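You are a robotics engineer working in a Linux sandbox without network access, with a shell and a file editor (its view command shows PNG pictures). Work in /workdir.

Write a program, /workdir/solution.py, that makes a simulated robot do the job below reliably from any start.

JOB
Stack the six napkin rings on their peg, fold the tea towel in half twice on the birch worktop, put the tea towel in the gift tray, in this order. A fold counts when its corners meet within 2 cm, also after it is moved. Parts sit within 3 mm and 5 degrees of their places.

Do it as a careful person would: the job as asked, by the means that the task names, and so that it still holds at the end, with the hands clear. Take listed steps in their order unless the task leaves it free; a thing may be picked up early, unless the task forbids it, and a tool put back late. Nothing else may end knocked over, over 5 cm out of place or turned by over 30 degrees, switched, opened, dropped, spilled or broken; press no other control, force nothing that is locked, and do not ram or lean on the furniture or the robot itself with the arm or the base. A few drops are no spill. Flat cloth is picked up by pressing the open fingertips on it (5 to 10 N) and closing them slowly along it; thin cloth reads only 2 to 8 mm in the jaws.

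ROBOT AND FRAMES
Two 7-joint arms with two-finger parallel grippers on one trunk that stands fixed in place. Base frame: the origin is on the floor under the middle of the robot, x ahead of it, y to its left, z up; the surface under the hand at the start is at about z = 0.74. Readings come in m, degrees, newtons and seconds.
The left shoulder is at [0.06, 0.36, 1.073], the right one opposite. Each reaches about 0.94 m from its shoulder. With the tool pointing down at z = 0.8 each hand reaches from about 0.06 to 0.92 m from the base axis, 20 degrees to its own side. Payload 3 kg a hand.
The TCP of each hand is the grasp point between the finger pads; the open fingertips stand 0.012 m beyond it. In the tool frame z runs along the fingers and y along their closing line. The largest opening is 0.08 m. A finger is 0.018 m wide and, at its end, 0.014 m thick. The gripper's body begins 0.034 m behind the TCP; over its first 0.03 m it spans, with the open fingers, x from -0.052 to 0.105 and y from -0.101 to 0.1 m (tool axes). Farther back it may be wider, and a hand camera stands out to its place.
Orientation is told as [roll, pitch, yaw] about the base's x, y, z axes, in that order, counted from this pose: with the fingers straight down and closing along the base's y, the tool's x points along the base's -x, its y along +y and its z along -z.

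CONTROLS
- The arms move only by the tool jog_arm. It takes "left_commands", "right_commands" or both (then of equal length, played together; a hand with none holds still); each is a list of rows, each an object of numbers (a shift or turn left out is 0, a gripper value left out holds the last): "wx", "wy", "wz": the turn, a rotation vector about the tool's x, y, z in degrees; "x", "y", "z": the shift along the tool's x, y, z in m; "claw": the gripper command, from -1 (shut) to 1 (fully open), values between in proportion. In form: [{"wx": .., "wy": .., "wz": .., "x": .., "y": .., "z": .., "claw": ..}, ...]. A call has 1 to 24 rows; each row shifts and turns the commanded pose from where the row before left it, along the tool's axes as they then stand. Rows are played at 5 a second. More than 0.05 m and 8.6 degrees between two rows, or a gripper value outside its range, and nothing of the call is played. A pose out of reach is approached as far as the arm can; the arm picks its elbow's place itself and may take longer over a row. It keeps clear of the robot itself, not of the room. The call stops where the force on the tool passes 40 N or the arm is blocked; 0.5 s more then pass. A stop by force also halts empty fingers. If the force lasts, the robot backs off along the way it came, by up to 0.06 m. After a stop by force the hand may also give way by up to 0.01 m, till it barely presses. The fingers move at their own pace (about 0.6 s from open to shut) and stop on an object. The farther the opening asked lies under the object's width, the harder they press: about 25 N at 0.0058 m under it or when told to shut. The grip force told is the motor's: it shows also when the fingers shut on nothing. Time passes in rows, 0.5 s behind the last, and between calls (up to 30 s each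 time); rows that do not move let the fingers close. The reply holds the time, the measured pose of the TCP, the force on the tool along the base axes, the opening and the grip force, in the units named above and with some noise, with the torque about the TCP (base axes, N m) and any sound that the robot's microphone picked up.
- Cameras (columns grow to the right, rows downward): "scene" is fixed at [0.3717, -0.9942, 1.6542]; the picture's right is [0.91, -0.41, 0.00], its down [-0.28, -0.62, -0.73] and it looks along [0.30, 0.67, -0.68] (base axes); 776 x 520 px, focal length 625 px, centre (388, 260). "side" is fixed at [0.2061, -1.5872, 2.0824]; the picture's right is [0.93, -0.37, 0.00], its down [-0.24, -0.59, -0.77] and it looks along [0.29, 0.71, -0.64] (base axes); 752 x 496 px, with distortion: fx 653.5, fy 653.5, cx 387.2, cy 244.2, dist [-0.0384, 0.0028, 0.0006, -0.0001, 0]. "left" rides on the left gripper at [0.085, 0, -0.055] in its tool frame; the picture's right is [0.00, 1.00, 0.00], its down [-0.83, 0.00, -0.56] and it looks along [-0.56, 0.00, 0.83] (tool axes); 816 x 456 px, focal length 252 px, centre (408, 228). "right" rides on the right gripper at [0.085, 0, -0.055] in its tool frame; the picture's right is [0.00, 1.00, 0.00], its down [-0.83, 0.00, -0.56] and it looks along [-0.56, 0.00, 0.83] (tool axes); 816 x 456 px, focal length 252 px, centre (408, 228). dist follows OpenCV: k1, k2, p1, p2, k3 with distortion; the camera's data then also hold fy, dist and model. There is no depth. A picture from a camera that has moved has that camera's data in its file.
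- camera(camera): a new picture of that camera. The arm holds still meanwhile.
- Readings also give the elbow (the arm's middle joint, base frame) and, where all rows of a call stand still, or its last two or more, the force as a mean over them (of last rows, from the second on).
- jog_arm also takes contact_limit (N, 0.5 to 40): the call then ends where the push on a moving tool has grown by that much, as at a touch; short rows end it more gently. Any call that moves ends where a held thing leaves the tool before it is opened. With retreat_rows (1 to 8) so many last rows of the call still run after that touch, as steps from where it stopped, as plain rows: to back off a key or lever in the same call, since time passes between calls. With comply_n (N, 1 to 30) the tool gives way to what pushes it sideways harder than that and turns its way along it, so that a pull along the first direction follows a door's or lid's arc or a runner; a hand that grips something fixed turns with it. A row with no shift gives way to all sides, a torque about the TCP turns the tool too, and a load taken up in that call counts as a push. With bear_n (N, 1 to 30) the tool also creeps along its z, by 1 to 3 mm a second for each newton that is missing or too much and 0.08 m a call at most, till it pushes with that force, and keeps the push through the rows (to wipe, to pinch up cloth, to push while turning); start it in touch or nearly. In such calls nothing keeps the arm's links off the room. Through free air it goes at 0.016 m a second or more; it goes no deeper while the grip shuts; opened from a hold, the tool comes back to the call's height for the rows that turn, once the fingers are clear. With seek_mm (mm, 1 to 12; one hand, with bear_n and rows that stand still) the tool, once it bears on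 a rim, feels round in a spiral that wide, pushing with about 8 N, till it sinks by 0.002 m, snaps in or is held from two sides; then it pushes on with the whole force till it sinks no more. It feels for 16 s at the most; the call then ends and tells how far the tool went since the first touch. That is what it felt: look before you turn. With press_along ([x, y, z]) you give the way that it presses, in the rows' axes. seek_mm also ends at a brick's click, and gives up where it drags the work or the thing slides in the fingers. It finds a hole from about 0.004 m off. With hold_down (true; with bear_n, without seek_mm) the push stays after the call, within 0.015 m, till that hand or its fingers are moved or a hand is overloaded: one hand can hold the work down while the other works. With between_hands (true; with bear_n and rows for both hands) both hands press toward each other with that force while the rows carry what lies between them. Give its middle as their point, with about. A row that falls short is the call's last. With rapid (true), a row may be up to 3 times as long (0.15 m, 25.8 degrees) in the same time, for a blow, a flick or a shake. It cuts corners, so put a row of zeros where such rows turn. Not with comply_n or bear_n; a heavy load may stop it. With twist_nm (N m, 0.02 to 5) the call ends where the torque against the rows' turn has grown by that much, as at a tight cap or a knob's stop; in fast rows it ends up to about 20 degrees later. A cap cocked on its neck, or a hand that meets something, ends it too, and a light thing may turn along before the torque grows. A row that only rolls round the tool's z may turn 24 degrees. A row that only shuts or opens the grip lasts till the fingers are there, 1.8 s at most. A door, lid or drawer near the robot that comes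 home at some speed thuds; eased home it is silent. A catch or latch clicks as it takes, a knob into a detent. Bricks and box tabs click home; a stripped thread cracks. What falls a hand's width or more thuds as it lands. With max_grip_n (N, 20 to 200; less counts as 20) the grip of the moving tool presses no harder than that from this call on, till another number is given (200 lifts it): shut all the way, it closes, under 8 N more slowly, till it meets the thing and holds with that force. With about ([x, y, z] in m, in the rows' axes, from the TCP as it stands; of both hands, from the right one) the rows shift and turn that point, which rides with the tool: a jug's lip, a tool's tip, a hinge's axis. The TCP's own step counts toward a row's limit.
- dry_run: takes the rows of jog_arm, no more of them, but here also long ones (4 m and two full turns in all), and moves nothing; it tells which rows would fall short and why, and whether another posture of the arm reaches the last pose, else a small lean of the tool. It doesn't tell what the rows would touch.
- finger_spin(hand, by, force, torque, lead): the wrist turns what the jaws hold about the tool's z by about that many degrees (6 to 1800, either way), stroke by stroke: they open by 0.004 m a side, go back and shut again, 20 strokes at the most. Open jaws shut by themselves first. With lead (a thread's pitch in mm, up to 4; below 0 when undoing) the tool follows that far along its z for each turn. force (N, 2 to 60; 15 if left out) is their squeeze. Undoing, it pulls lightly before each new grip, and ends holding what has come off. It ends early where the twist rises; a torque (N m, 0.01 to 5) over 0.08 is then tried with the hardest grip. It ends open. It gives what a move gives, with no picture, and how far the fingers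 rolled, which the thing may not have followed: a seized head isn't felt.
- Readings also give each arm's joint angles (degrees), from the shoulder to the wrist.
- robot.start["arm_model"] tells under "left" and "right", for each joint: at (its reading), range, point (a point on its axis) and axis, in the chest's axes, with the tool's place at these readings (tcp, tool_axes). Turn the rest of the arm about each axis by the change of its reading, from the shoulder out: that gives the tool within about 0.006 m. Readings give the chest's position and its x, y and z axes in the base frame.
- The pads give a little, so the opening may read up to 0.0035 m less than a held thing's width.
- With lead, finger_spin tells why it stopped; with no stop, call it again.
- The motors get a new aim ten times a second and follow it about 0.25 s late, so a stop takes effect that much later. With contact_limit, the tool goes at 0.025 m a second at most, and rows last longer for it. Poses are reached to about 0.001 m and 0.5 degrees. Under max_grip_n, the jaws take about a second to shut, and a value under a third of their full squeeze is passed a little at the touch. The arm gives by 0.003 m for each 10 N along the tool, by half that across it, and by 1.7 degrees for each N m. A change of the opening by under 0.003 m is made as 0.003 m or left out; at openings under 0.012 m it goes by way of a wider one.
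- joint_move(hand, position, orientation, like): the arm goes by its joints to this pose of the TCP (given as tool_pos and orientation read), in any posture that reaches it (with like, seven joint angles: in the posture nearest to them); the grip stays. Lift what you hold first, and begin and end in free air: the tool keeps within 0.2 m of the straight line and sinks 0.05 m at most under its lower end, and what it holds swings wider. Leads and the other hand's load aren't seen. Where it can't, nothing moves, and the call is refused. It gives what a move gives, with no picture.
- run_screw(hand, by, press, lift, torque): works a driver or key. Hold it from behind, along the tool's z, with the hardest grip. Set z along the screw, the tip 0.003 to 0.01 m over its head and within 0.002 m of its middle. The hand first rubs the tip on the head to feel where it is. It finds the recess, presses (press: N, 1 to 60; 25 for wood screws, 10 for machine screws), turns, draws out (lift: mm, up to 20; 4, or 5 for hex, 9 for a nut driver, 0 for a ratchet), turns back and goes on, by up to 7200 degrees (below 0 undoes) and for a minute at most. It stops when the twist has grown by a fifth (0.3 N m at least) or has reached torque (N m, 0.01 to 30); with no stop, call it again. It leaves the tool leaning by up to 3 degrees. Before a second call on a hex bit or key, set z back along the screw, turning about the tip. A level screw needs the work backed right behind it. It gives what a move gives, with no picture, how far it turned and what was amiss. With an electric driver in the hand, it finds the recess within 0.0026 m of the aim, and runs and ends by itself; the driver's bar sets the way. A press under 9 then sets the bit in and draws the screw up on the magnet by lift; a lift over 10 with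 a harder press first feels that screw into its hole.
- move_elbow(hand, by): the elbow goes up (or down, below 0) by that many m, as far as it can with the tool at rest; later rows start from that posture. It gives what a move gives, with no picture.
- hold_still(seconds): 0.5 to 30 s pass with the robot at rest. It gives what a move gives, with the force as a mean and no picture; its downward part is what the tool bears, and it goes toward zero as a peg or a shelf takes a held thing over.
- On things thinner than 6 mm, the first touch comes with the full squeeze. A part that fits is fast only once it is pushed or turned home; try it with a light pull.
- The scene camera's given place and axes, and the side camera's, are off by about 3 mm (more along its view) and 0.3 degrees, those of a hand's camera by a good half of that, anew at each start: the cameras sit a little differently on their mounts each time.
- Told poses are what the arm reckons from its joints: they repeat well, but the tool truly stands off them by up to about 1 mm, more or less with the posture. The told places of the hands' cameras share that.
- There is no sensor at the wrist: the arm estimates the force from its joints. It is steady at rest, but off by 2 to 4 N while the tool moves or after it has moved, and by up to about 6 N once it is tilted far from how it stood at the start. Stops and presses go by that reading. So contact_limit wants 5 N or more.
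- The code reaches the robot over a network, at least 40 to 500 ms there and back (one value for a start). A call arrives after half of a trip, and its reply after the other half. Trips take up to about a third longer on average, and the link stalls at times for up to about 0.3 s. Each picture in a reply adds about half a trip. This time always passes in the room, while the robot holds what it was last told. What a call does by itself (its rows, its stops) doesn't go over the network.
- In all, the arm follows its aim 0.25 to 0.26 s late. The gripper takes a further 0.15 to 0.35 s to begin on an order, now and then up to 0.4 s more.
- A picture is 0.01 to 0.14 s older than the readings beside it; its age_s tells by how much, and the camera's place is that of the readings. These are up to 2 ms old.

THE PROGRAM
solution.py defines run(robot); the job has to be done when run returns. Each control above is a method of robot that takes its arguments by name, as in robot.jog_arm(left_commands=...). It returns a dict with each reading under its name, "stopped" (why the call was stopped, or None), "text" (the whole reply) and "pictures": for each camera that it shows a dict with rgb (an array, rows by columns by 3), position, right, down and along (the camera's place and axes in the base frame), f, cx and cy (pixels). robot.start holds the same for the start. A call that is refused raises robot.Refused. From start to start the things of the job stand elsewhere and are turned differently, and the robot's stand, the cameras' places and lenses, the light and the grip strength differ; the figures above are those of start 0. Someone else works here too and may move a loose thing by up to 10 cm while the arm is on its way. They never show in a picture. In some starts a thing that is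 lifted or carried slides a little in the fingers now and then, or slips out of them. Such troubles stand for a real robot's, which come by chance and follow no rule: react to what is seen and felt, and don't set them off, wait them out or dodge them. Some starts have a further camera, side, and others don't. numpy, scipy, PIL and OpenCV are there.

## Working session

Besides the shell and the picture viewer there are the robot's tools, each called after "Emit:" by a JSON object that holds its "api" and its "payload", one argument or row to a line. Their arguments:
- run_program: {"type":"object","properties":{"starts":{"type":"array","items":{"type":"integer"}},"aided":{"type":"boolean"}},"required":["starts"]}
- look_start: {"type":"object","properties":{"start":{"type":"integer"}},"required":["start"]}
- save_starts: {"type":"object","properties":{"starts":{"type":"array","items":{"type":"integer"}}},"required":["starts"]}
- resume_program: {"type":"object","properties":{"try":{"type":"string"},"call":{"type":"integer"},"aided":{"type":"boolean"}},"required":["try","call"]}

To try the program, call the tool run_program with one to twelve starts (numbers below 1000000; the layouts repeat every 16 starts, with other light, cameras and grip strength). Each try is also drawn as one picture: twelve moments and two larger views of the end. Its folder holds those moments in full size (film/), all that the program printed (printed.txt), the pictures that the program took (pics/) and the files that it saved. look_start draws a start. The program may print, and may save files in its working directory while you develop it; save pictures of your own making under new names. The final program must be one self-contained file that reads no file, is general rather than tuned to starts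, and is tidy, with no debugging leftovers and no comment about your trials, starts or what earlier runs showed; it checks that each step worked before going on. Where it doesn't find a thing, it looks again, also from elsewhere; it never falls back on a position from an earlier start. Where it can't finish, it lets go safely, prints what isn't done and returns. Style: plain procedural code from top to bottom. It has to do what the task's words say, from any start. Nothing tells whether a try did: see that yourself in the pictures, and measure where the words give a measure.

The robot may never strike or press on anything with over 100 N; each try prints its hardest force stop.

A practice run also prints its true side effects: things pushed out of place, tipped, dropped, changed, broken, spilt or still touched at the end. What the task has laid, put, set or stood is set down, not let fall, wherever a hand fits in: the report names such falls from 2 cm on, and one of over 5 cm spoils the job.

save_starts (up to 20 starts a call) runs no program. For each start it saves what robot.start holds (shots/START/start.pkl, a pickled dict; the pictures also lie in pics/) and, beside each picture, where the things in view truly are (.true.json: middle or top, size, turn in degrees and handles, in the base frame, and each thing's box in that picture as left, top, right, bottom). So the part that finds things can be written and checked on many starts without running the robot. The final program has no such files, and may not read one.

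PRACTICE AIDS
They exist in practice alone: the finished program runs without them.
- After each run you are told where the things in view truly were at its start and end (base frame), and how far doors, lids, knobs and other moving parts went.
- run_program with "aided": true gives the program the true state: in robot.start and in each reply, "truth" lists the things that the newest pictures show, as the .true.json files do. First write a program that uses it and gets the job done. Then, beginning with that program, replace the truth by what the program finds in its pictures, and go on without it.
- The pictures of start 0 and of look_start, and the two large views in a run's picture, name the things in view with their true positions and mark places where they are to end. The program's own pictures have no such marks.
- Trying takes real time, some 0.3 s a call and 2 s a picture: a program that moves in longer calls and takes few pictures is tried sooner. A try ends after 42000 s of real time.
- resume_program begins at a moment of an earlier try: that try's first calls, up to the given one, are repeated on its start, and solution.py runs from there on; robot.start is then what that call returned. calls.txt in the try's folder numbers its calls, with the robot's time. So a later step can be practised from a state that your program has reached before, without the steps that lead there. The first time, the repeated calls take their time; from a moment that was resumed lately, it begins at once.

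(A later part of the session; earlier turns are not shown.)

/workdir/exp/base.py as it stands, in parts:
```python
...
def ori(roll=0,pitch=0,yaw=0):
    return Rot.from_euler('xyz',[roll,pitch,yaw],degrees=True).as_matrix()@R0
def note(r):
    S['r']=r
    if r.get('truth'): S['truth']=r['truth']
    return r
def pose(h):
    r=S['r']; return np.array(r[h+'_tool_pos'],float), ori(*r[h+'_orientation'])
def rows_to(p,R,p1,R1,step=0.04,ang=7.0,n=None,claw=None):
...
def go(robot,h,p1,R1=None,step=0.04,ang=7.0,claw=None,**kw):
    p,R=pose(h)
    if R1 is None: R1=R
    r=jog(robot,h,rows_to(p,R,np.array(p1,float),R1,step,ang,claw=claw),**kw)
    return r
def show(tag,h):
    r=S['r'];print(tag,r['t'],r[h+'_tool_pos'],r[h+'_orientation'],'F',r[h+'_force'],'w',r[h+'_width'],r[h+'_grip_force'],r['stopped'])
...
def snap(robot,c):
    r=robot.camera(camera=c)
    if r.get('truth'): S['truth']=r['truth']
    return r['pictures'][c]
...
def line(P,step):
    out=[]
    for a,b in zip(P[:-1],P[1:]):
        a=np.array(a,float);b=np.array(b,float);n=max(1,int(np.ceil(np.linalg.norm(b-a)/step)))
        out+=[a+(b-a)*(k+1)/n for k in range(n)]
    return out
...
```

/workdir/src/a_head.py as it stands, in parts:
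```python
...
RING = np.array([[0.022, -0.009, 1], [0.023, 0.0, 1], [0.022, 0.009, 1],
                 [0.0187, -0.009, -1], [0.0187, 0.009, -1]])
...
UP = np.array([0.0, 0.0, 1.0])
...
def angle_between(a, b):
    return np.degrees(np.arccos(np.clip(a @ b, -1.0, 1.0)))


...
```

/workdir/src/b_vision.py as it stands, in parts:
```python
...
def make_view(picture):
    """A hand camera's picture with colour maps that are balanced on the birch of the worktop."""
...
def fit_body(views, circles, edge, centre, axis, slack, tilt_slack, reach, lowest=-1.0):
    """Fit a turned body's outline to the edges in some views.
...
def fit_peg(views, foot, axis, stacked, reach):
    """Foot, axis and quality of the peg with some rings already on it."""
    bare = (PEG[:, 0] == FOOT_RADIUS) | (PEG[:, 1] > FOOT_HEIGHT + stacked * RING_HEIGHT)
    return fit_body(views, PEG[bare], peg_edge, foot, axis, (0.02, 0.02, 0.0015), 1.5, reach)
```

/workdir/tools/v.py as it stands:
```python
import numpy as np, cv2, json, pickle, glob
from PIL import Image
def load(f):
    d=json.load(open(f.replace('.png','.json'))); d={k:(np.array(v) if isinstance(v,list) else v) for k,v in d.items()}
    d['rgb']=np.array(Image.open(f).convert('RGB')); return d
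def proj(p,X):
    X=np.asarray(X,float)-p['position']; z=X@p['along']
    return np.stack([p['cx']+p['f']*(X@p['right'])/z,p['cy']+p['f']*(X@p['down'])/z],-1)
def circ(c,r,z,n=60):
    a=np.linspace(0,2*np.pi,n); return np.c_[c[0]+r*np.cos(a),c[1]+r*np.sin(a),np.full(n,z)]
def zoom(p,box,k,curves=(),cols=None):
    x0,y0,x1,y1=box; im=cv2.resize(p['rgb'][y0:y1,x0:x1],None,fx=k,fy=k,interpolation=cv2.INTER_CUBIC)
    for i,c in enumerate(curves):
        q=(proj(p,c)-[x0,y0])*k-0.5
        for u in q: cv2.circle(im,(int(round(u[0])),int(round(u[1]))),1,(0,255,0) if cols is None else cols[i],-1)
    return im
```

View /workdir/view/a.png

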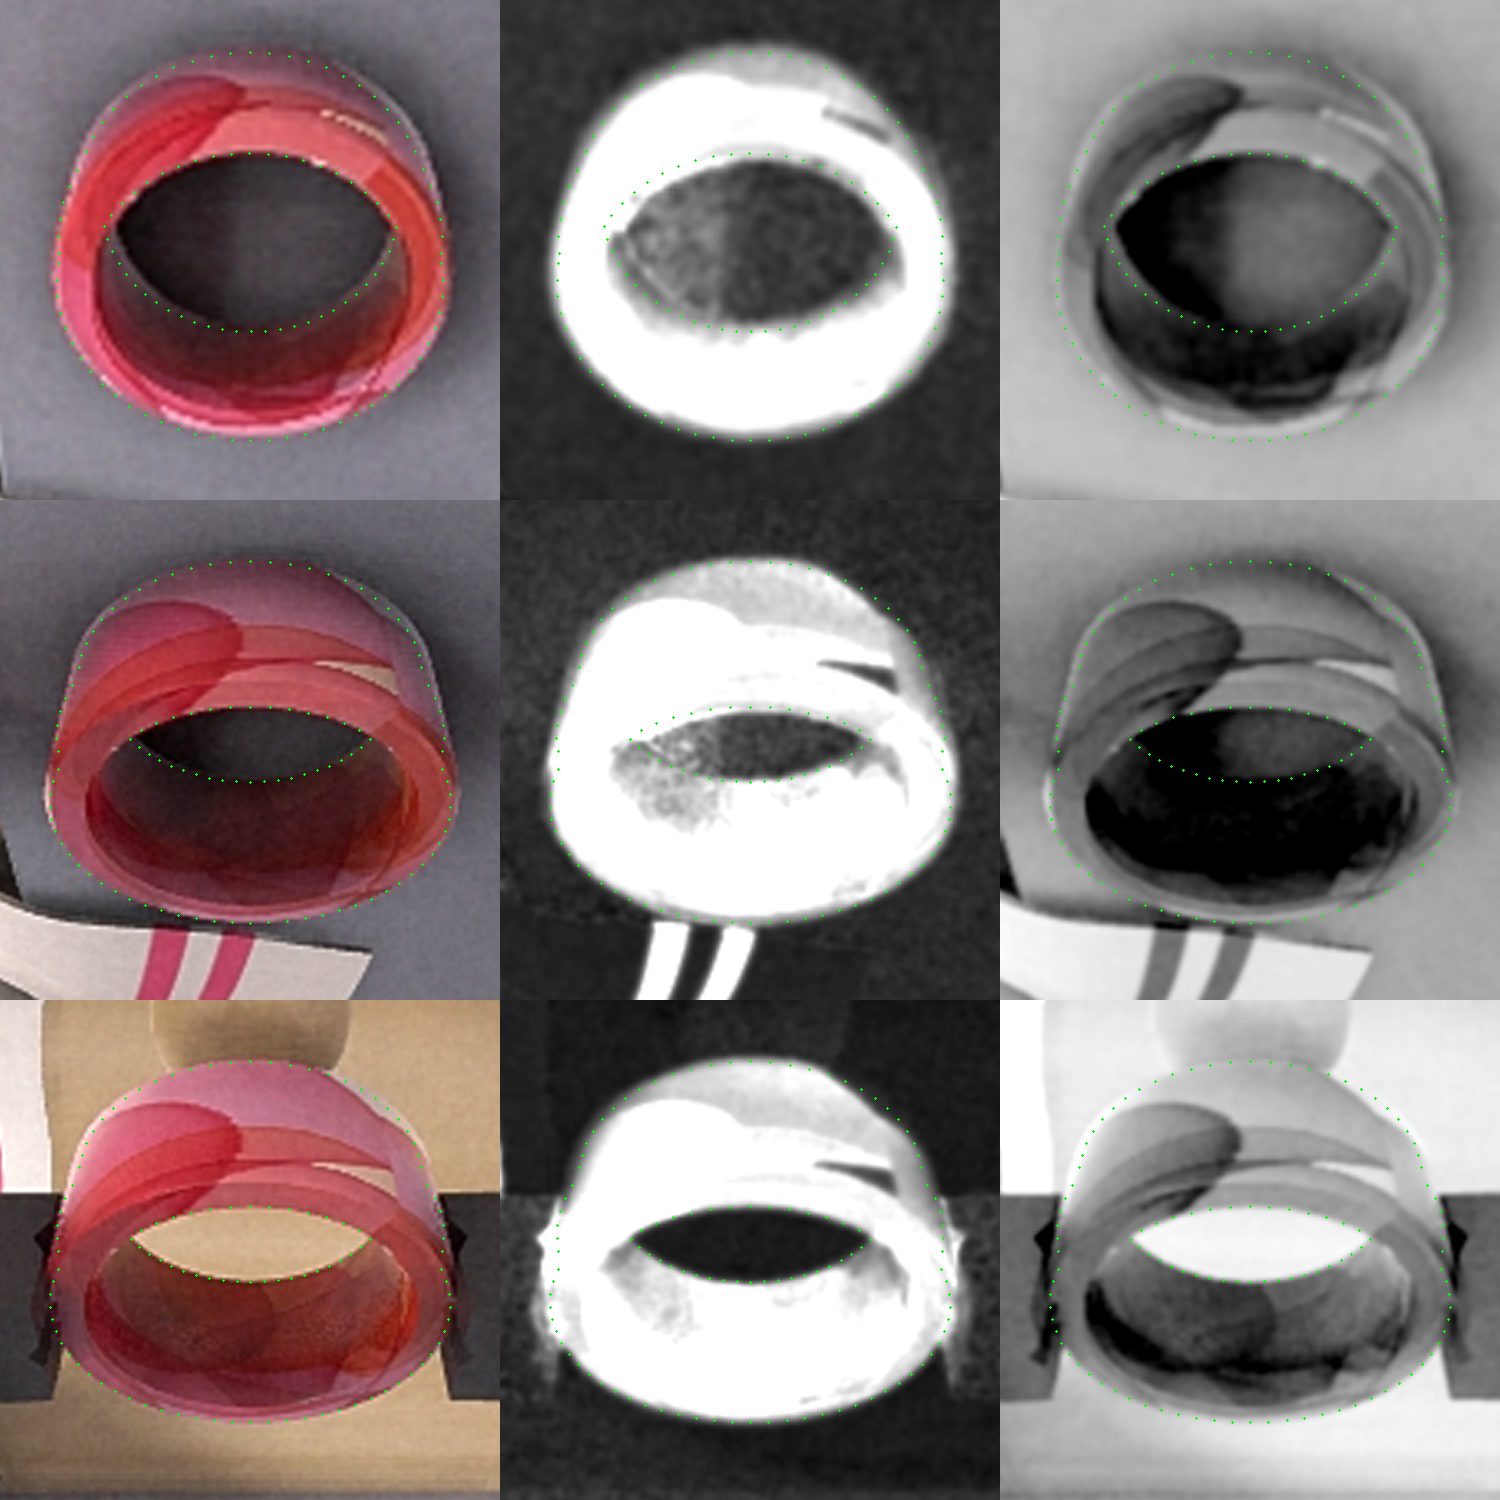

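```bash
cd /workdir; cat > tools/t3.py <<'E'
import sys; sys.path.insert(0,'tools')
from t_ring import *
A=[]
for s in range(32):
    for c in ('left','right'):
        A.append(V.load(f'shots/{s}/pics/000_{c}.png')['rgb'])
ims=[cv2.resize(np.hstack([A[i][280:380,240:330],A[i][280:380,486:576]]),None,fx=4,fy=4,interpolation=cv2.INTER_CUBIC) for i in (0,3,12,21)]
m=np.median(np.array(A),0).astype(np.uint8)
big=cv2.resize(np.hstack([m[280:380,240:330],m[280:380,486:576]]),None,fx=8,fy=8,interpolation=cv2.INTER_CUBIC)
for u in range(0,90,10): cv2.line(big,(u*8,0),(u*8,800),(0,255,0),1)
for u in range(0,100,10): cv2.line(big,(0,u*8),(720,u*8),(0,255,0),1)
Image.fromarray(np.vstack([np.hstack(ims[:2]),np.hstack(ims[2:]),big])).save('view/a.png')
E
python3 tools/t3.py
```

```text
(no output)
```

View /workdir/view/a.png

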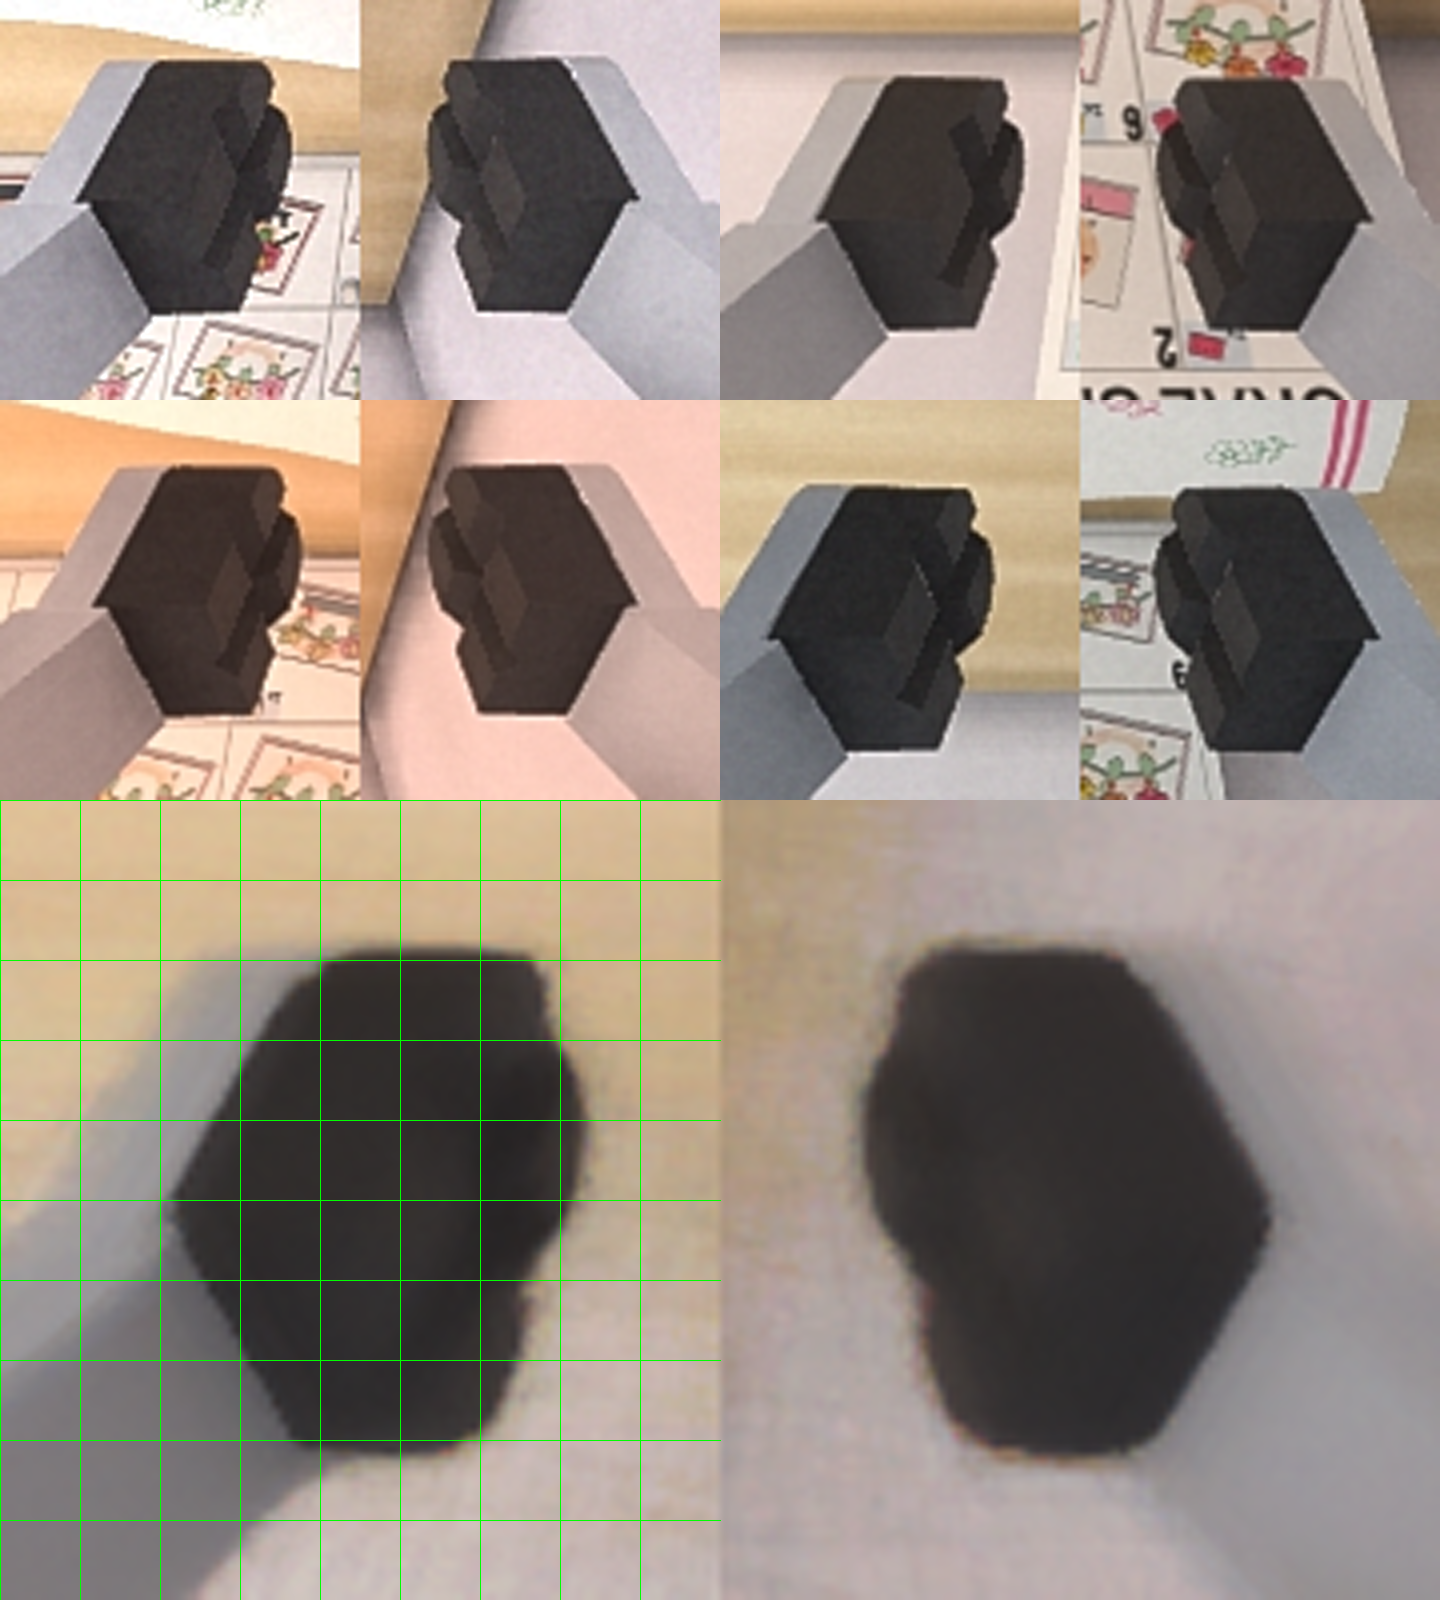

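```bash
cd /workdir; cat > tools/t4.py <<'E'
import sys; sys.path.insert(0,'tools')
from t_ring import *
def pads(p):
    grey=cv2.GaussianBlur(p['rgb'].astype(np.float32).max(axis=2),(0,0),0.7); out=[]
    for u,v in ((287,328),(528,328)):
        win=grey[v-55:v+55,u-50:u+50]
        pad=np.median(win[45:65,42:58]); side=1 if u>408 else -1
        finger=np.median(grey[v+25:v+35,u+side*38-4:u+side*38+4])
        m=(win<pad+0.4*(finger-pad)).astype(np.uint8)
        m=cv2.morphologyEx(m,cv2.MORPH_OPEN,cv2.getStructuringElement(cv2.MORPH_ELLIPSE,(11,11)))
        lab,n=ndimage.label(m); b=ndimage.binary_fill_holes(lab==lab[55,50]); c=ndimage.center_of_mass(b)
        out+=[c[1]+u-50+.5-408,c[0]+v-55+.5-228,b.sum()]
    return out
A=[];E=[]
for s in range(32):
    for c in ('left','right'):
        p=V.load(f'shots/{s}/pics/000_{c}.png'); A.append(pads(p))
A=np.array(A); np.set_printoptions(suppress=True,precision=2,linewidth=150)
print(A.mean(0),A.std(0)); print(np.c_[A[:12],(A[:12,3]-A[:12,0])**2/(A[:12,2]+A[:12,5])])
r=(A[:,3]-A[:,0])**2/(A[:,2]+A[:,5]); print(r.mean(),r.std(),r.min(),r.max(), (A[:,1]-A[:,4]).std())
Z=0.0915; U=(A[:,3]-A[:,0]).mean()/2; Vv=(A[:,1]+A[:,4]).mean()/2; print('U,V',U,Vv,'y',U*Z/252)
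P=np.array([U,Vv,252])*Z/252
raw=[];cor=[];rr=[];rc=[]
for s in range(32):
    a=A[2*s]; p=V.load(f'shots/{s}/pics/000_left.png'); p['opening']=.08; th=json.load(open(f'shots/{s}/pics/000_left.true.json'))['things']
    z=P[0]*2*252/(a[3]-a[0]); seen=np.array([(a[0]+a[3])/2,(a[1]+a[4])/2,252])*z/252
    d=np.array([0,P[1],P[2]])-seen
    pt=[t for t in th if t['name']=='wooden peg']
    for k in (0,1):
        q=dict(p); q['position']=p['position']+k*(d[0]*p['right']+d[1]*p['down']+d[2]*p['along']); view=make_view(q)
        if pt:
            f,ax,qq=fit_peg([view],np.array([*pt[0]['centre'][:2],.749]),UP,0,.005); (cor if k else raw).append([*(f+ax*.0695-pt[0]['centre'])*1000,angle_between(ax,UP)-pt[0]['tilt']])
        for t in th:
            if t['name']=='napkin ring' and t['tilt']<2 and t['box'][1]>3:
                c,ax,qq=fit_body([view],RING,ring_edge,t['centre'],UP,(.02,.02,.0005),.1,.005); (rc if k else rr).append((c-t['centre'])*1000)
for x in (raw,cor,rr,rc): x=np.array(x); print(x.mean(0),x.std(0),np.abs(x).max(0))
E
python3 tools/t4.py
```

```text
[-119.5   101.66 2305.11  120.38  101.61 2360.69] [  4.32   3.06 147.64   4.24   3.11 154.12]
[[-119.98   98.07 2353.    119.05   97.34 2372.     12.09]
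 [-121.23  104.74 2257.    118.58  105.19 2290.     12.65]
 [-119.54   99.51 2536.    124.88   99.01 2498.     11.87]
 [-116.05  102.04 2259.    122.19  102.1  2351.     12.31]
 [-128.27  101.12 2691.    123.09  100.93 2672.     11.78]
 [-109.73  100.96 2166.    127.78  101.7  2404.     12.34]
 [-122.83  100.94 2301.    113.04  100.95 2268.     12.18]
 [-106.26   96.25 1953.    126.03   97.05 2180.     13.06]
 [-120.79  103.59 2526.    128.77  102.35 2657.     12.02]
 [-120.78  101.88 2329.    124.24  101.38 2433.     12.61]
 [-121.49  102.   2448.    124.87  102.18 2484.     12.31]
 [-112.99  101.57 2236.    125.28  101.85 2367.     12.33]]
12.354104936772607 0.29538944967317443 11.780591520935472 13.055520803185008 0.5404798866104423
U,V 119.9401259034315 101.6357891547095 y 0.04354968857207929Traceback (most recent call last):
  File "/workdir/tools/t4.py", line 34, in <module>
    if t['name']=='napkin ring' and t['tilt']<2 and t['box'][1]>3:
                                                    ~^^^^^^^
KeyError: 'box'
```

```bash
cd /workdir; sed -i "s/t\['box'\]\[1\]>3/t.get('box',[0,0])[1]>3/" tools/t4.py; python3 tools/t4.py | tail -4
```

```text
[ 1.2   0.07 -0.14  0.31] [2.04 1.18 0.77 0.52] [5.37 2.43 1.64 1.04]
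[ 1.26  0.02 -0.14  0.33] [1.25 1.02 0.76 0.51] [4.15 2.49 1.53 1.  ]
[ 0.97  0.12 -0.01] [1.51 1.28 0.01] [5.01 3.31 0.03]
[ 0.88  0.21 -0.01] [0.76 1.03 0.01] [2.59 3.61 0.03]
```

```bash
cd /workdir; python3 - <<'E'
import json,glob,numpy as np
for s in range(16):
    R={}
    for f in glob.glob(f'shots/{s}/pics/*.true.json'):
        for t in json.load(open(f))['things']:
            if t['name']=='napkin ring': R[tuple(t['centre'])]=t['tilt']
            if t['name']=='ring board': b=t['centre']
            if t['name']=='wooden peg': pg=t['centre']
    print(s,'board',b[:2],'peg',pg[:2],'near',[(c[:2],R[c],round(float(np.hypot(c[0]-.06,c[1]-.36)),3)) for c in R if np.hypot(c[0]-.06,c[1]-.36)<.32],'bypeg',[(np.round(np.array(c[:2])-pg[:2],3).tolist(),R[c]) for c in R if np.hypot(c[0]-pg[0],c[1]-pg[1])<.1])
E
cat > exp/e13.py <<'E'
def run(robot):
    note(robot.start)
    go(robot,'left',[0.42,0.33,1.0],ori()); snap(robot,'left')
    p,R=pose('left')
    for x,y in ((.29,.27),(.29,.39),(.32,.36)):
      for pitch in (-15,0,10,20):
        out=[]
        for z in (.94,.85,.77):
            q=np.array([x,y,z])+np.tan(np.radians(pitch))*(z-.77)*np.array([1,0,0])
            r=robot.dry_run(left_commands=rows_to(p,R,q,ori(0,pitch,0),n=1))
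            out.append(r['text'][:150])
        print(x,y,pitch,out)
    print({k:v for k,v in r.items()})
    for q,pitch in (([.35,.36,.94],0),([.31,.38,.90],0),([.29,.39,.82],0),([.29,.27,.82],0),([.45,.3,.95],0)):
        r=go(robot,'left',q,ori(0,pitch,0)); show('at','left'); print(r['left_elbow'],r['left_joint angles'])
        snap(robot,'left')
E
cat exp/base.py exp/e13.py > solution.py
```

```text
0 board [0.553, 0.355] peg [0.67, 0.355] near [] bypeg []
1 board [0.453, 0.305] peg [0.57, 0.305] near [((0.289, 0.271), 23, 0.246), ((0.307, 0.39), 18, 0.249)] bypeg [([0.0, 0.087], 19)]
2 board [0.453, 0.305] peg [0.57, 0.303] near [((0.29, 0.265), 25, 0.249), ((0.358, 0.365), 0, 0.298)] bypeg [([-0.024, -0.092], 15)]
3 board [0.553, 0.355] peg [0.636, 0.339] near [] bypeg [([-0.06, -0.01], 3)]
4 board [0.503, 0.405] peg [0.619, 0.398] near [((0.356, 0.382), 1, 0.297)] bypeg []
5 board [0.453, 0.355] peg [0.57, 0.355] near [((0.326, 0.313), 0, 0.27), ((0.313, 0.424), 1, 0.261)] bypeg [([-0.01, -0.089], 19), ([-0.096, -0.004], 0)]
6 board [0.453, 0.455] peg [0.57, 0.455] near [((0.326, 0.388), 0, 0.267), ((0.305, 0.479), 0, 0.272)] bypeg []
7 board [0.503, 0.305] peg [0.614, 0.282] near [((0.359, 0.253), 0, 0.318), ((0.354, 0.367), 1, 0.294)] bypeg [([-0.035, -0.064], 20)]
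8 board [0.453, 0.455] peg [0.554, 0.444] near [((0.307, 0.413), 0, 0.253), ((0.29, 0.497), 25, 0.268)] bypeg [([-0.045, -0.075], 21), ([-0.072, 0.053], 0)]
9 board [0.553, 0.355] peg [0.67, 0.355] near [] bypeg [([-0.014, 0.095], 15)]
10 board [0.453, 0.455] peg [0.57, 0.455] near [((0.302, 0.423), 0, 0.25), ((0.28, 0.531), 14, 0.279)] bypeg []
11 board [0.553, 0.305] peg [0.664, 0.285] near [] bypeg [([-0.068, -0.068], 19)]
12 board [0.503, 0.455] peg [0.664, 0.285] near [((0.355, 0.416), 1, 0.3)] bypeg []
13 board [0.553, 0.355] peg [0.67, 0.355] near [] bypeg [([-0.088, 0.042], 0)]
14 board [0.553, 0.305] peg [0.67, 0.305] near [] bypeg [([-0.089, -0.042], 3), ([-0.088, 0.042], 0)]
15 board [0.503, 0.305] peg [0.615, 0.294] near [((0.326, 0.229), 13, 0.297)] bypeg [([-0.02, -0.08], 17)]
```

Emit:
{"api": "run_program", "payload": {
  "starts": [1,2],
  "aided": true
}}

```text
start 1: the program ran to its end; ended at 13 s after 48 calls; force stops 0; side effects: none; picture: runs/015_start1/film.png
truly, at the start (base frame, m): napkin ring middle [0.289, 0.271, 0.757], turned -130.0 degrees; napkin ring middle [0.307, 0.39, 0.755], turned 133.0 degrees; napkin ring middle [0.438, 0.257, 0.758], turned 174.0 degrees; napkin ring middle [0.404, 0.347, 0.758], turned -60.0 degrees; napkin ring middle [0.511, 0.219, 0.756], turned -48.0 degrees; napkin ring middle [0.57, 0.392, 0.756], turned 92.0 degrees; tea towel middle [0.688, 0.034, 0.742], its own corners [[0.859, 0.268, 0.741], [0.526, 0.261, 0.768], [0.522, -0.19, 0.741], [0.851, -0.191, 0.757]], 100% lying open; birch worktop top [0.648, -0.06, 0.74], turned -90.0 degrees; gift tray top [0.48, -0.49, 0.744], turned -101.0 degrees; wooden peg middle [0.57, 0.305, 0.818], turned -90.0 degrees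; ring board middle [0.453, 0.305, 0.744], turned -90.0 degrees; card leaflet middle [0.942, -0.06, 0.873], turned -90.0 degrees
truly, at the end (base frame, m): napkin ring middle [0.289, 0.271, 0.757], turned -130.0 degrees; napkin ring middle [0.307, 0.39, 0.755], turned 133.0 degrees; napkin ring middle [0.438, 0.257, 0.758], turned 174.0 degrees; napkin ring middle [0.404, 0.347, 0.758], turned -60.0 degrees; napkin ring middle [0.511, 0.219, 0.756], turned -48.0 degrees; napkin ring middle [0.57, 0.392, 0.756], turned 92.0 degrees; tea towel middle [0.688, 0.034, 0.742], its own corners [[0.859, 0.268, 0.741], [0.526, 0.261, 0.768], [0.522, -0.19, 0.741], [0.851, -0.191, 0.757]], 100% lying open; birch worktop top [0.648, -0.06, 0.74], turned -90.0 degrees; gift tray top [0.48, -0.49, 0.744], turned -101.0 degrees; wooden peg middle [0.57, 0.305, 0.818], turned -90.0 degrees; ring board middle [0.453, 0.305, 0.744], turned -90.0 degrees; card leaflet middle [0.942, -0.06, 0.873], turned -90.0 degrees
6, 0.018], 'yaw': -130.0, 'tilt': 23, 'foot_top_z': [0.736, 0.777]}, {'name': 'napkin ring', 'centre': [0.307, 0.39, 0.755], 'size': [0.046, 0.046, 0.018], 'yaw': 133.0, 'tilt': 18, 'foot_top_z': [0.737, 0.773]}, {'name': 'napkin ring', 'centre': [0.438, 0.257, 0.758], 'size': [0.046, 0.046, 0.018], 'yaw': 174.0, 'tilt': 0, 'foot_top_z': [0.749, 0.767]}, {'name': 'napkin ring', 'centre': [0.404, 0.347, 0.758], 'size': [0.046, 0.046, 0.018], 'yaw': -60.0, 'tilt': 0, 'foot_top_z': [0.749, 0.767]}, {'name': 'napkin ring', 'centre': [0.511, 0.219, 0.756], 'size': [0.046, 0.046, 0.018], 'yaw': -48.0, 'tilt': 20, 'foot_top_z': [0.736, 0.776]}, {'name': 'napkin ring', 'centre': [0.57, 0.392, 0.756], 'size': [0.046, 0.046, 0.018], 'yaw': 92.0, 'tilt': 19, 'foot_top_z': [0.74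, 0.772]}, {'name': 'tea towel', 'centre': [0.688, 0.034, 0.742], 'corners': [[0.526, 0.261, 0.768], [0.522, -0.19, 0.741], [0.851, -0.191, 0.757], [0.859, 0.268, 0.741]], 'top_z': 0.769, 'own_corners': [[0.859, 0.268, 0.741], [0.526, 0.261, 0.768], [0.522, -0.19, 0.741], [0.851, -0.191, 0.757]], 'lies_open': 1.0}, {'name': 'birch worktop', 'top': [0.648, -0.06, 0.74], 'size': [1.18, 0.78], 'yaw': -90.0}, {'name': 'gift tray', 'top': [0.48, -0.49, 0.744], 'size': [0.242, 0.292], 'yaw': -101.0}, {'name': 'wooden peg', 'centre': [0.57, 0.305, 0.818], 'size': [0.076, 0.076, 0.139], 'yaw': -90.0, 'tilt': 0, 'foot_top_z': [0.749, 0.888]}, {'name': 'ring board', 'centre': [0.453, 0.305, 0.744], 'size': [0.16, 0.32, 0.009], 'yaw': -90.0, 'tilt': 0, 'foot_top_z': [0.74, 0.749]}, {'name': 'card leaflet', 'centre': [0.942, -0.06, 0.873], 'size': [0.42, 0.193, 0.265], 'yaw': -90.0, 'tilt': 0, 'foot_top_z': [0.74, 1.005]}], 'pictures': {}}
at 5.6 [0.3498, 0.3599, 0.9412] [0.1, 0.2, -0.1] F [1.0, 1.1, 1.2] w 0.0799 0.0 None
[-0.0561, 0.3639, 1.3781] [1.1, -35.5, -1.4, 173.4, -1.3, 42.3, 0.9]
at 9.1 [0.3138, 0.3787, 0.9027] [0.1, 0.3, -0.1] F [0.8, 1.1, 1.3] w 0.0799 0.0 None
[-0.0211, 0.046, 1.0379] [-61.0, -98.5, 82.0, 173.7, 82.6, 99.4, -54.8]
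at 10.0 [0.3134, 0.3787, 0.9015] [0.2, 0.4, 0.0] F [1.1, 0.4, 0.4] w 0.0799 0.1 None
[-0.0211, 0.046, 1.0379] [-61.0, -98.3, 82.3, 173.7, 82.8, 99.2, -54.8]
at 10.9 [0.3144, 0.37, 0.8948] [-0.3, 0.6, 0.0] F [0.0, 0.8, 1.0] w 0.0799 0.1 None
[-0.0291, 0.0479, 1.034] [-59.4, -98.6, 84.0, 173.7, 84.7, 99.8, -53.1]
at 12.8 [0.4505, 0.2997, 0.9503] [0.1, 0.3, 0.1] F [1.1, 0.6, 0.5] w 0.0799 0.1 None
[0.0468, 0.0419, 1.1461] [-73.1, -80.0, 77.0, 148.0, 73.5, 88.3, -41.9]

start 2: the program ran to its end; ended at 30 s after 48 calls; force stops 0; side effects: none; picture: runs/015_start2/film.png
truly, at the start (base frame, m): napkin ring middle [0.29, 0.265, 0.757], turned 12.0 degrees; napkin ring middle [0.484, 0.213, 0.756], turned -96.0 degrees; napkin ring middle [0.41, 0.219, 0.757], turned 134.0 degrees; napkin ring middle [0.358, 0.365, 0.758], turned -51.0 degrees; napkin ring middle [0.546, 0.211, 0.755], turned 87.0 degrees; napkin ring middle [0.484, 0.363, 0.758], turned -107.0 degrees; tea towel middle [0.603, 0.044, 0.742], its own corners [[0.751, 0.294, 0.741], [0.417, 0.26, 0.75], [0.458, -0.196, 0.741], [0.793, -0.165, 0.741]], 100% lying open; birch worktop top [0.648, -0.06, 0.74], turned -90.0 degrees; gift tray top [0.512, -0.494, 0.744], turned -91.0 degrees; wooden peg middle [0.57, 0.303, 0.819], turned -90.0 degrees; ring board middle [0.453, 0.305, 0.744], turned -90.0 degrees
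truly, at the end (base frame, m): napkin ring middle [0.29, 0.265, 0.757], turned 12.0 degrees; napkin ring middle [0.484, 0.213, 0.756], turned -96.0 degrees; napkin ring middle [0.41, 0.219, 0.757], turned 134.0 degrees; napkin ring middle [0.358, 0.365, 0.758], turned -51.0 degrees; napkin ring middle [0.546, 0.211, 0.755], turned 87.0 degrees; napkin ring middle [0.484, 0.363, 0.758], turned -107.0 degrees; tea towel middle [0.603, 0.044, 0.742], its own corners [[0.751, 0.294, 0.741], [0.417, 0.26, 0.75], [0.458, -0.196, 0.741], [0.793, -0.165, 0.741]], 100% lying open; birch worktop top [0.648, -0.06, 0.74], turned -90.0 degrees; gift tray top [0.512, -0.494, 0.744], turned -91.0 degrees; wooden peg middle [0.57, 0.303, 0.819], turned -90.0 degrees; ring board middle [0.453, 0.305, 0.744], turned -90.0 degrees
'text': 'every row is in reach', 'every row is in reach': '', 'truth': [{'name': 'napkin ring', 'centre': [0.29, 0.265, 0.757], 'size': [0.046, 0.046, 0.018], 'yaw': 12.0, 'tilt': 25, 'foot_top_z': [0.738, 0.777]}, {'name': 'napkin ring', 'centre': [0.484, 0.213, 0.756], 'size': [0.046, 0.046, 0.018], 'yaw': -96.0, 'tilt': 16, 'foot_top_z': [0.74, 0.771]}, {'name': 'napkin ring', 'centre': [0.41, 0.219, 0.757], 'size': [0.046, 0.046, 0.018], 'yaw': 134.0, 'tilt': 24, 'foot_top_z': [0.736, 0.778]}, {'name': 'napkin ring', 'centre': [0.358, 0.365, 0.758], 'size': [0.046, 0.046, 0.018], 'yaw': -51.0, 'tilt': 0, 'foot_top_z': [0.749, 0.767]}, {'name': 'napkin ring', 'centre': [0.546, 0.211, 0.755], 'size': [0.046, 0.046, 0.018], 'yaw': 87.0, 'tilt': 15, 'foot_top_z': [0.74, 0.77]}, {'name': 'napkin ring', 'centre': [0.484, 0.363, 0.758], 'size': [0.046, 0.046, 0.018], 'yaw': -107.0, 'tilt': 0, 'foot_top_z': [0.749, 0.767]}, {'name': 'tea towel', 'centre': [0.603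, 0.044, 0.742], 'corners': [[0.417, 0.26, 0.75], [0.458, -0.196, 0.741], [0.793, -0.165, 0.741], [0.751, 0.294, 0.741]], 'top_z': 0.754, 'own_corners': [[0.751, 0.294, 0.741], [0.417, 0.26, 0.75], [0.458, -0.196, 0.741], [0.793, -0.165, 0.741]], 'lies_open': 1.0}, {'name': 'birch worktop', 'top': [0.648, -0.06, 0.74], 'size': [1.18, 0.78], 'yaw': -90.0}, {'name': 'gift tray', 'top': [0.512, -0.494, 0.744], 'size': [0.242, 0.292], 'yaw': -91.0}, {'name': 'wooden peg', 'centre': [0.57, 0.303, 0.819], 'size': [0.076, 0.076, 0.139], 'yaw': -90.0, 'tilt': 1, 'foot_top_z': [0.749, 0.889]}, {'name': 'ring board', 'centre': [0.453, 0.305, 0.744], 'size': [0.16, 0.32, 0.009], 'yaw': -90.0, 'tilt': 0, 'foot_top_z': [0.74, 0.749]}], 'pictures': {}}
at 19.1 [0.3497, 0.3601, 0.9407] [-0.1, -0.1, 0.0] F [1.1, -2.9, -0.8] w 0.08 0.0 None
[-0.0561, 0.3669, 1.378] [1.9, -35.5, -2.5, 173.6, -2.1, 41.8, 1.3]
at 23.3 [0.313, 0.3792, 0.9017] [0.2, 0.6, 0.0] F [0.7, -0.6, 1.3] w 0.08 0.0 None
[-0.019, 0.0449, 1.036] [-61.3, -98.7, 82.3, 173.7, 82.8, 99.7, -55.0]
at 25.1 [0.3131, 0.3798, 0.9005] [0.1, 0.7, 0.0] F [0.8, -2.6, 0.2] w 0.08 0.1 None
[-0.0179, 0.0452, 1.037] [-61.4, -98.5, 82.5, 173.6, 82.9, 99.6, -55.1]
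at 26.9 [0.3135, 0.371, 0.8947] [0.0, 0.7, 0.0] F [-0.6, 0.5, 1.0] w 0.08 0.0 None
[-0.0299, 0.0491, 1.0331] [-59.2, -98.8, 84.2, 173.8, 84.6, 99.8, -53.1]
at 29.4 [0.4509, 0.2991, 0.9506] [0.1, 0.2, 0.1] F [-0.9, -1.7, -0.6] w 0.08 0.1 None
[0.0469, 0.0422, 1.1459] [-73.0, -80.0, 77.0, 148.0, 73.5, 88.3, -41.8]
```

```bash
cd /workdir; ls -la --time-style=full-iso runs/014*/ runs/015*/ runs/014*/pics runs/015*/pics | grep -E "left.png|calls|printed"
```

```text
-rw-r--r--  1 agent agent     807 1970-01-01 00:00:00.000000000 +0000 calls.txt
-rw-r--r--  1 agent agent    5025 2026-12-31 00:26:01.396150223 +0000 printed.txt
-rw-r--r-- 1 agent agent 518347 1970-01-01 00:00:00.000000000 +0000 000_left.png
-rw-r--r-- 1 agent agent 505210 1970-01-01 00:00:00.000000000 +0000 002_left.png
-rw-r--r-- 1 agent agent 498102 1970-01-01 00:00:00.000000000 +0000 041_left.png
-rw-r--r-- 1 agent agent 493168 1970-01-01 00:00:00.000000000 +0000 043_left.png
-rw-r--r-- 1 agent agent 492605 1970-01-01 00:00:00.000000000 +0000 045_left.png
-rw-r--r-- 1 agent agent 493380 1970-01-01 00:00:00.000000000 +0000 048_left.png
-rw-r--r-- 1 agent agent 503815 1970-01-01 00:00:00.000000000 +0000 050_left.png
-rw-r--r--  1 agent agent     830 1970-01-01 00:00:00.000000000 +0000 calls.txt
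-rw-r--r--  1 agent agent    4876 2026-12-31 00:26:20.956116153 +0000 printed.txt
-rw-r--r-- 1 agent agent 502202 1970-01-01 00:00:00.000000000 +0000 000_left.png
-rw-r--r-- 1 agent agent 496033 1970-01-01 00:00:00.000000000 +0000 002_left.png
-rw-r--r-- 1 agent agent 488187 1970-01-01 00:00:00.000000000 +0000 043_left.png
-rw-r--r-- 1 agent agent 477147 1970-01-01 00:00:00.000000000 +0000 046_left.png
-rw-r--r-- 1 agent agent 476302 1970-01-01 00:00:00.000000000 +0000 048_left.png
-rw-r--r-- 1 agent agent 472762 1970-01-01 00:00:00.000000000 +0000 050_left.png
-rw-r--r-- 1 agent agent 500846 1970-01-01 00:00:00.000000000 +0000 053_left.pngls: cannot access 'runs/014*/': No such file or directory
ls: cannot access 'runs/014*/pics': No such file or directory
```

```bash
cd /workdir; head -12 runs/015_start1/printed.txt | cut -c1-520; python3 - <<'E'
import pickle,numpy as np
d=pickle.load(open('shots/1/start.pkl','rb')); m=d['arm_model']['left']
for k in m: print(k,m[k])
print(d['left_elbow'])
E
```

```text
0.29 0.27 -15 ['left hand would fall short: row 1 (row 1: joint 2, 4 at its end (1 is at the shoulder); short by 0.083 m and 7.0 degrees; another posture of the arm r', 'left hand would fall short: row 1 (row 1: joint 4 at its end (1 is at the shoulder); short by 0.1 m and 7.0 degrees; another posture of the arm reache', 'every row is in reach']
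0.29 0.27 0 ['every row is in reach', 'left hand would fall short: row 1 (row 1: joint 4 at its end (1 is at the shoulder); short by 0.021 m and 0.0 degrees; another posture of the arm reac', 'every row is in reach']
0.29 0.27 10 ['every row is in reach', 'every row is in reach', 'every row is in reach']
0.29 0.27 20 ['every row is in reach', 'every row is in reach', 'every row is in reach']
0.29 0.39 -15 ['left hand would fall short: row 1 (row 1: joint 4 at its end (1 is at the shoulder); short by 0.091 m and 7.0 degrees; another posture of the arm reac', 'left hand would fall short: row 1 (row 1: joint 4 at its end (1 is at the shoulder); short by 0.106 m and 7.0 degrees; another posture of the arm reac', 'left hand would fall short: row 1 (row 1: joint 4 at its end (1 is at the shoulder); short by 0.116 m and 7.0 degrees; another posture of the arm reac']
0.29 0.39 0 ['left hand would fall short: row 1 (row 1: joint 2, 4 at its end (1 is at the shoulder); short by 0.011 m and 0.0 degrees; no clear posture reaches the', 'left hand would fall short: row 1 (row 1: joint 2, 4 at its end (1 is at the shoulder); short by 0.042 m and 0.0 degrees; another posture of the arm r', 'every row is in reach']
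0.29 0.39 10 ['every row is in reach', 'every row is in reach', 'every row is in reach']
0.29 0.39 20 ['every row is in reach', 'every row is in reach', 'every row is in reach']
0.32 0.36 -15 ["left hand would fall short: row 1 (row 1: the arm would meet the robot's body; short by 0.07 m and 7.0 degrees; another posture of the arm reaches the", 'left hand would fall short: row 1 (row 1: joint 4 at its end (1 is at the shoulder); short by 0.081 m and 6.0 degrees; another posture of the arm reac', 'every row is in reach']
0.32 0.36 0 ['every row is in reach', 'every row is in reach', 'every row is in reach']
0.32 0.36 10 ['every row is in reach', 'every row is in reach', 'every row is in reach']
0.32 0.36 20 ['every row is in reach', 'every row is in reach', 'every row is in reach']
at [2.63, -4.96, -0.25, 123.07, -0.07, 61.79, 2.43]
range [[-164.0, 164.0], [-99.0, 99.0], [-164.0, 164.0], [6.0, 174.0], [-164.0, 164.0], [-33.0, 179.0], [-209.0, 119.0]]
point [[0.06, 0.36, 0.0], [0.06, 0.36, 0.0], [0.0327, 0.3613, 0.3148], [0.1148, 0.3578, 0.3219], [0.4921, 0.3421, 0.2138], [0.4921, 0.3421, 0.2138], [0.5802, 0.3384, 0.1069]]
axis [[0.0, 0.0, -1.0], [0.0459, 0.9989, 0.0], [0.0864, -0.004, -0.9963], [0.0416, 0.9991, -0.0004], [-0.8813, 0.0369, 0.4712], [0.0422, 0.9991, 0.0006], [-0.0018, -0.0006, 1.0]]
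slides [False, False, False, False, False, False, False]
tcp [0.5804, 0.3385, 0.0069]
tool_axes [[-1.0, -0.0003, -0.0018], [-0.0003, 1.0, 0.0006], [0.0018, 0.0006, -1.0]]
[0.115, 0.3581, 1.3949]
```

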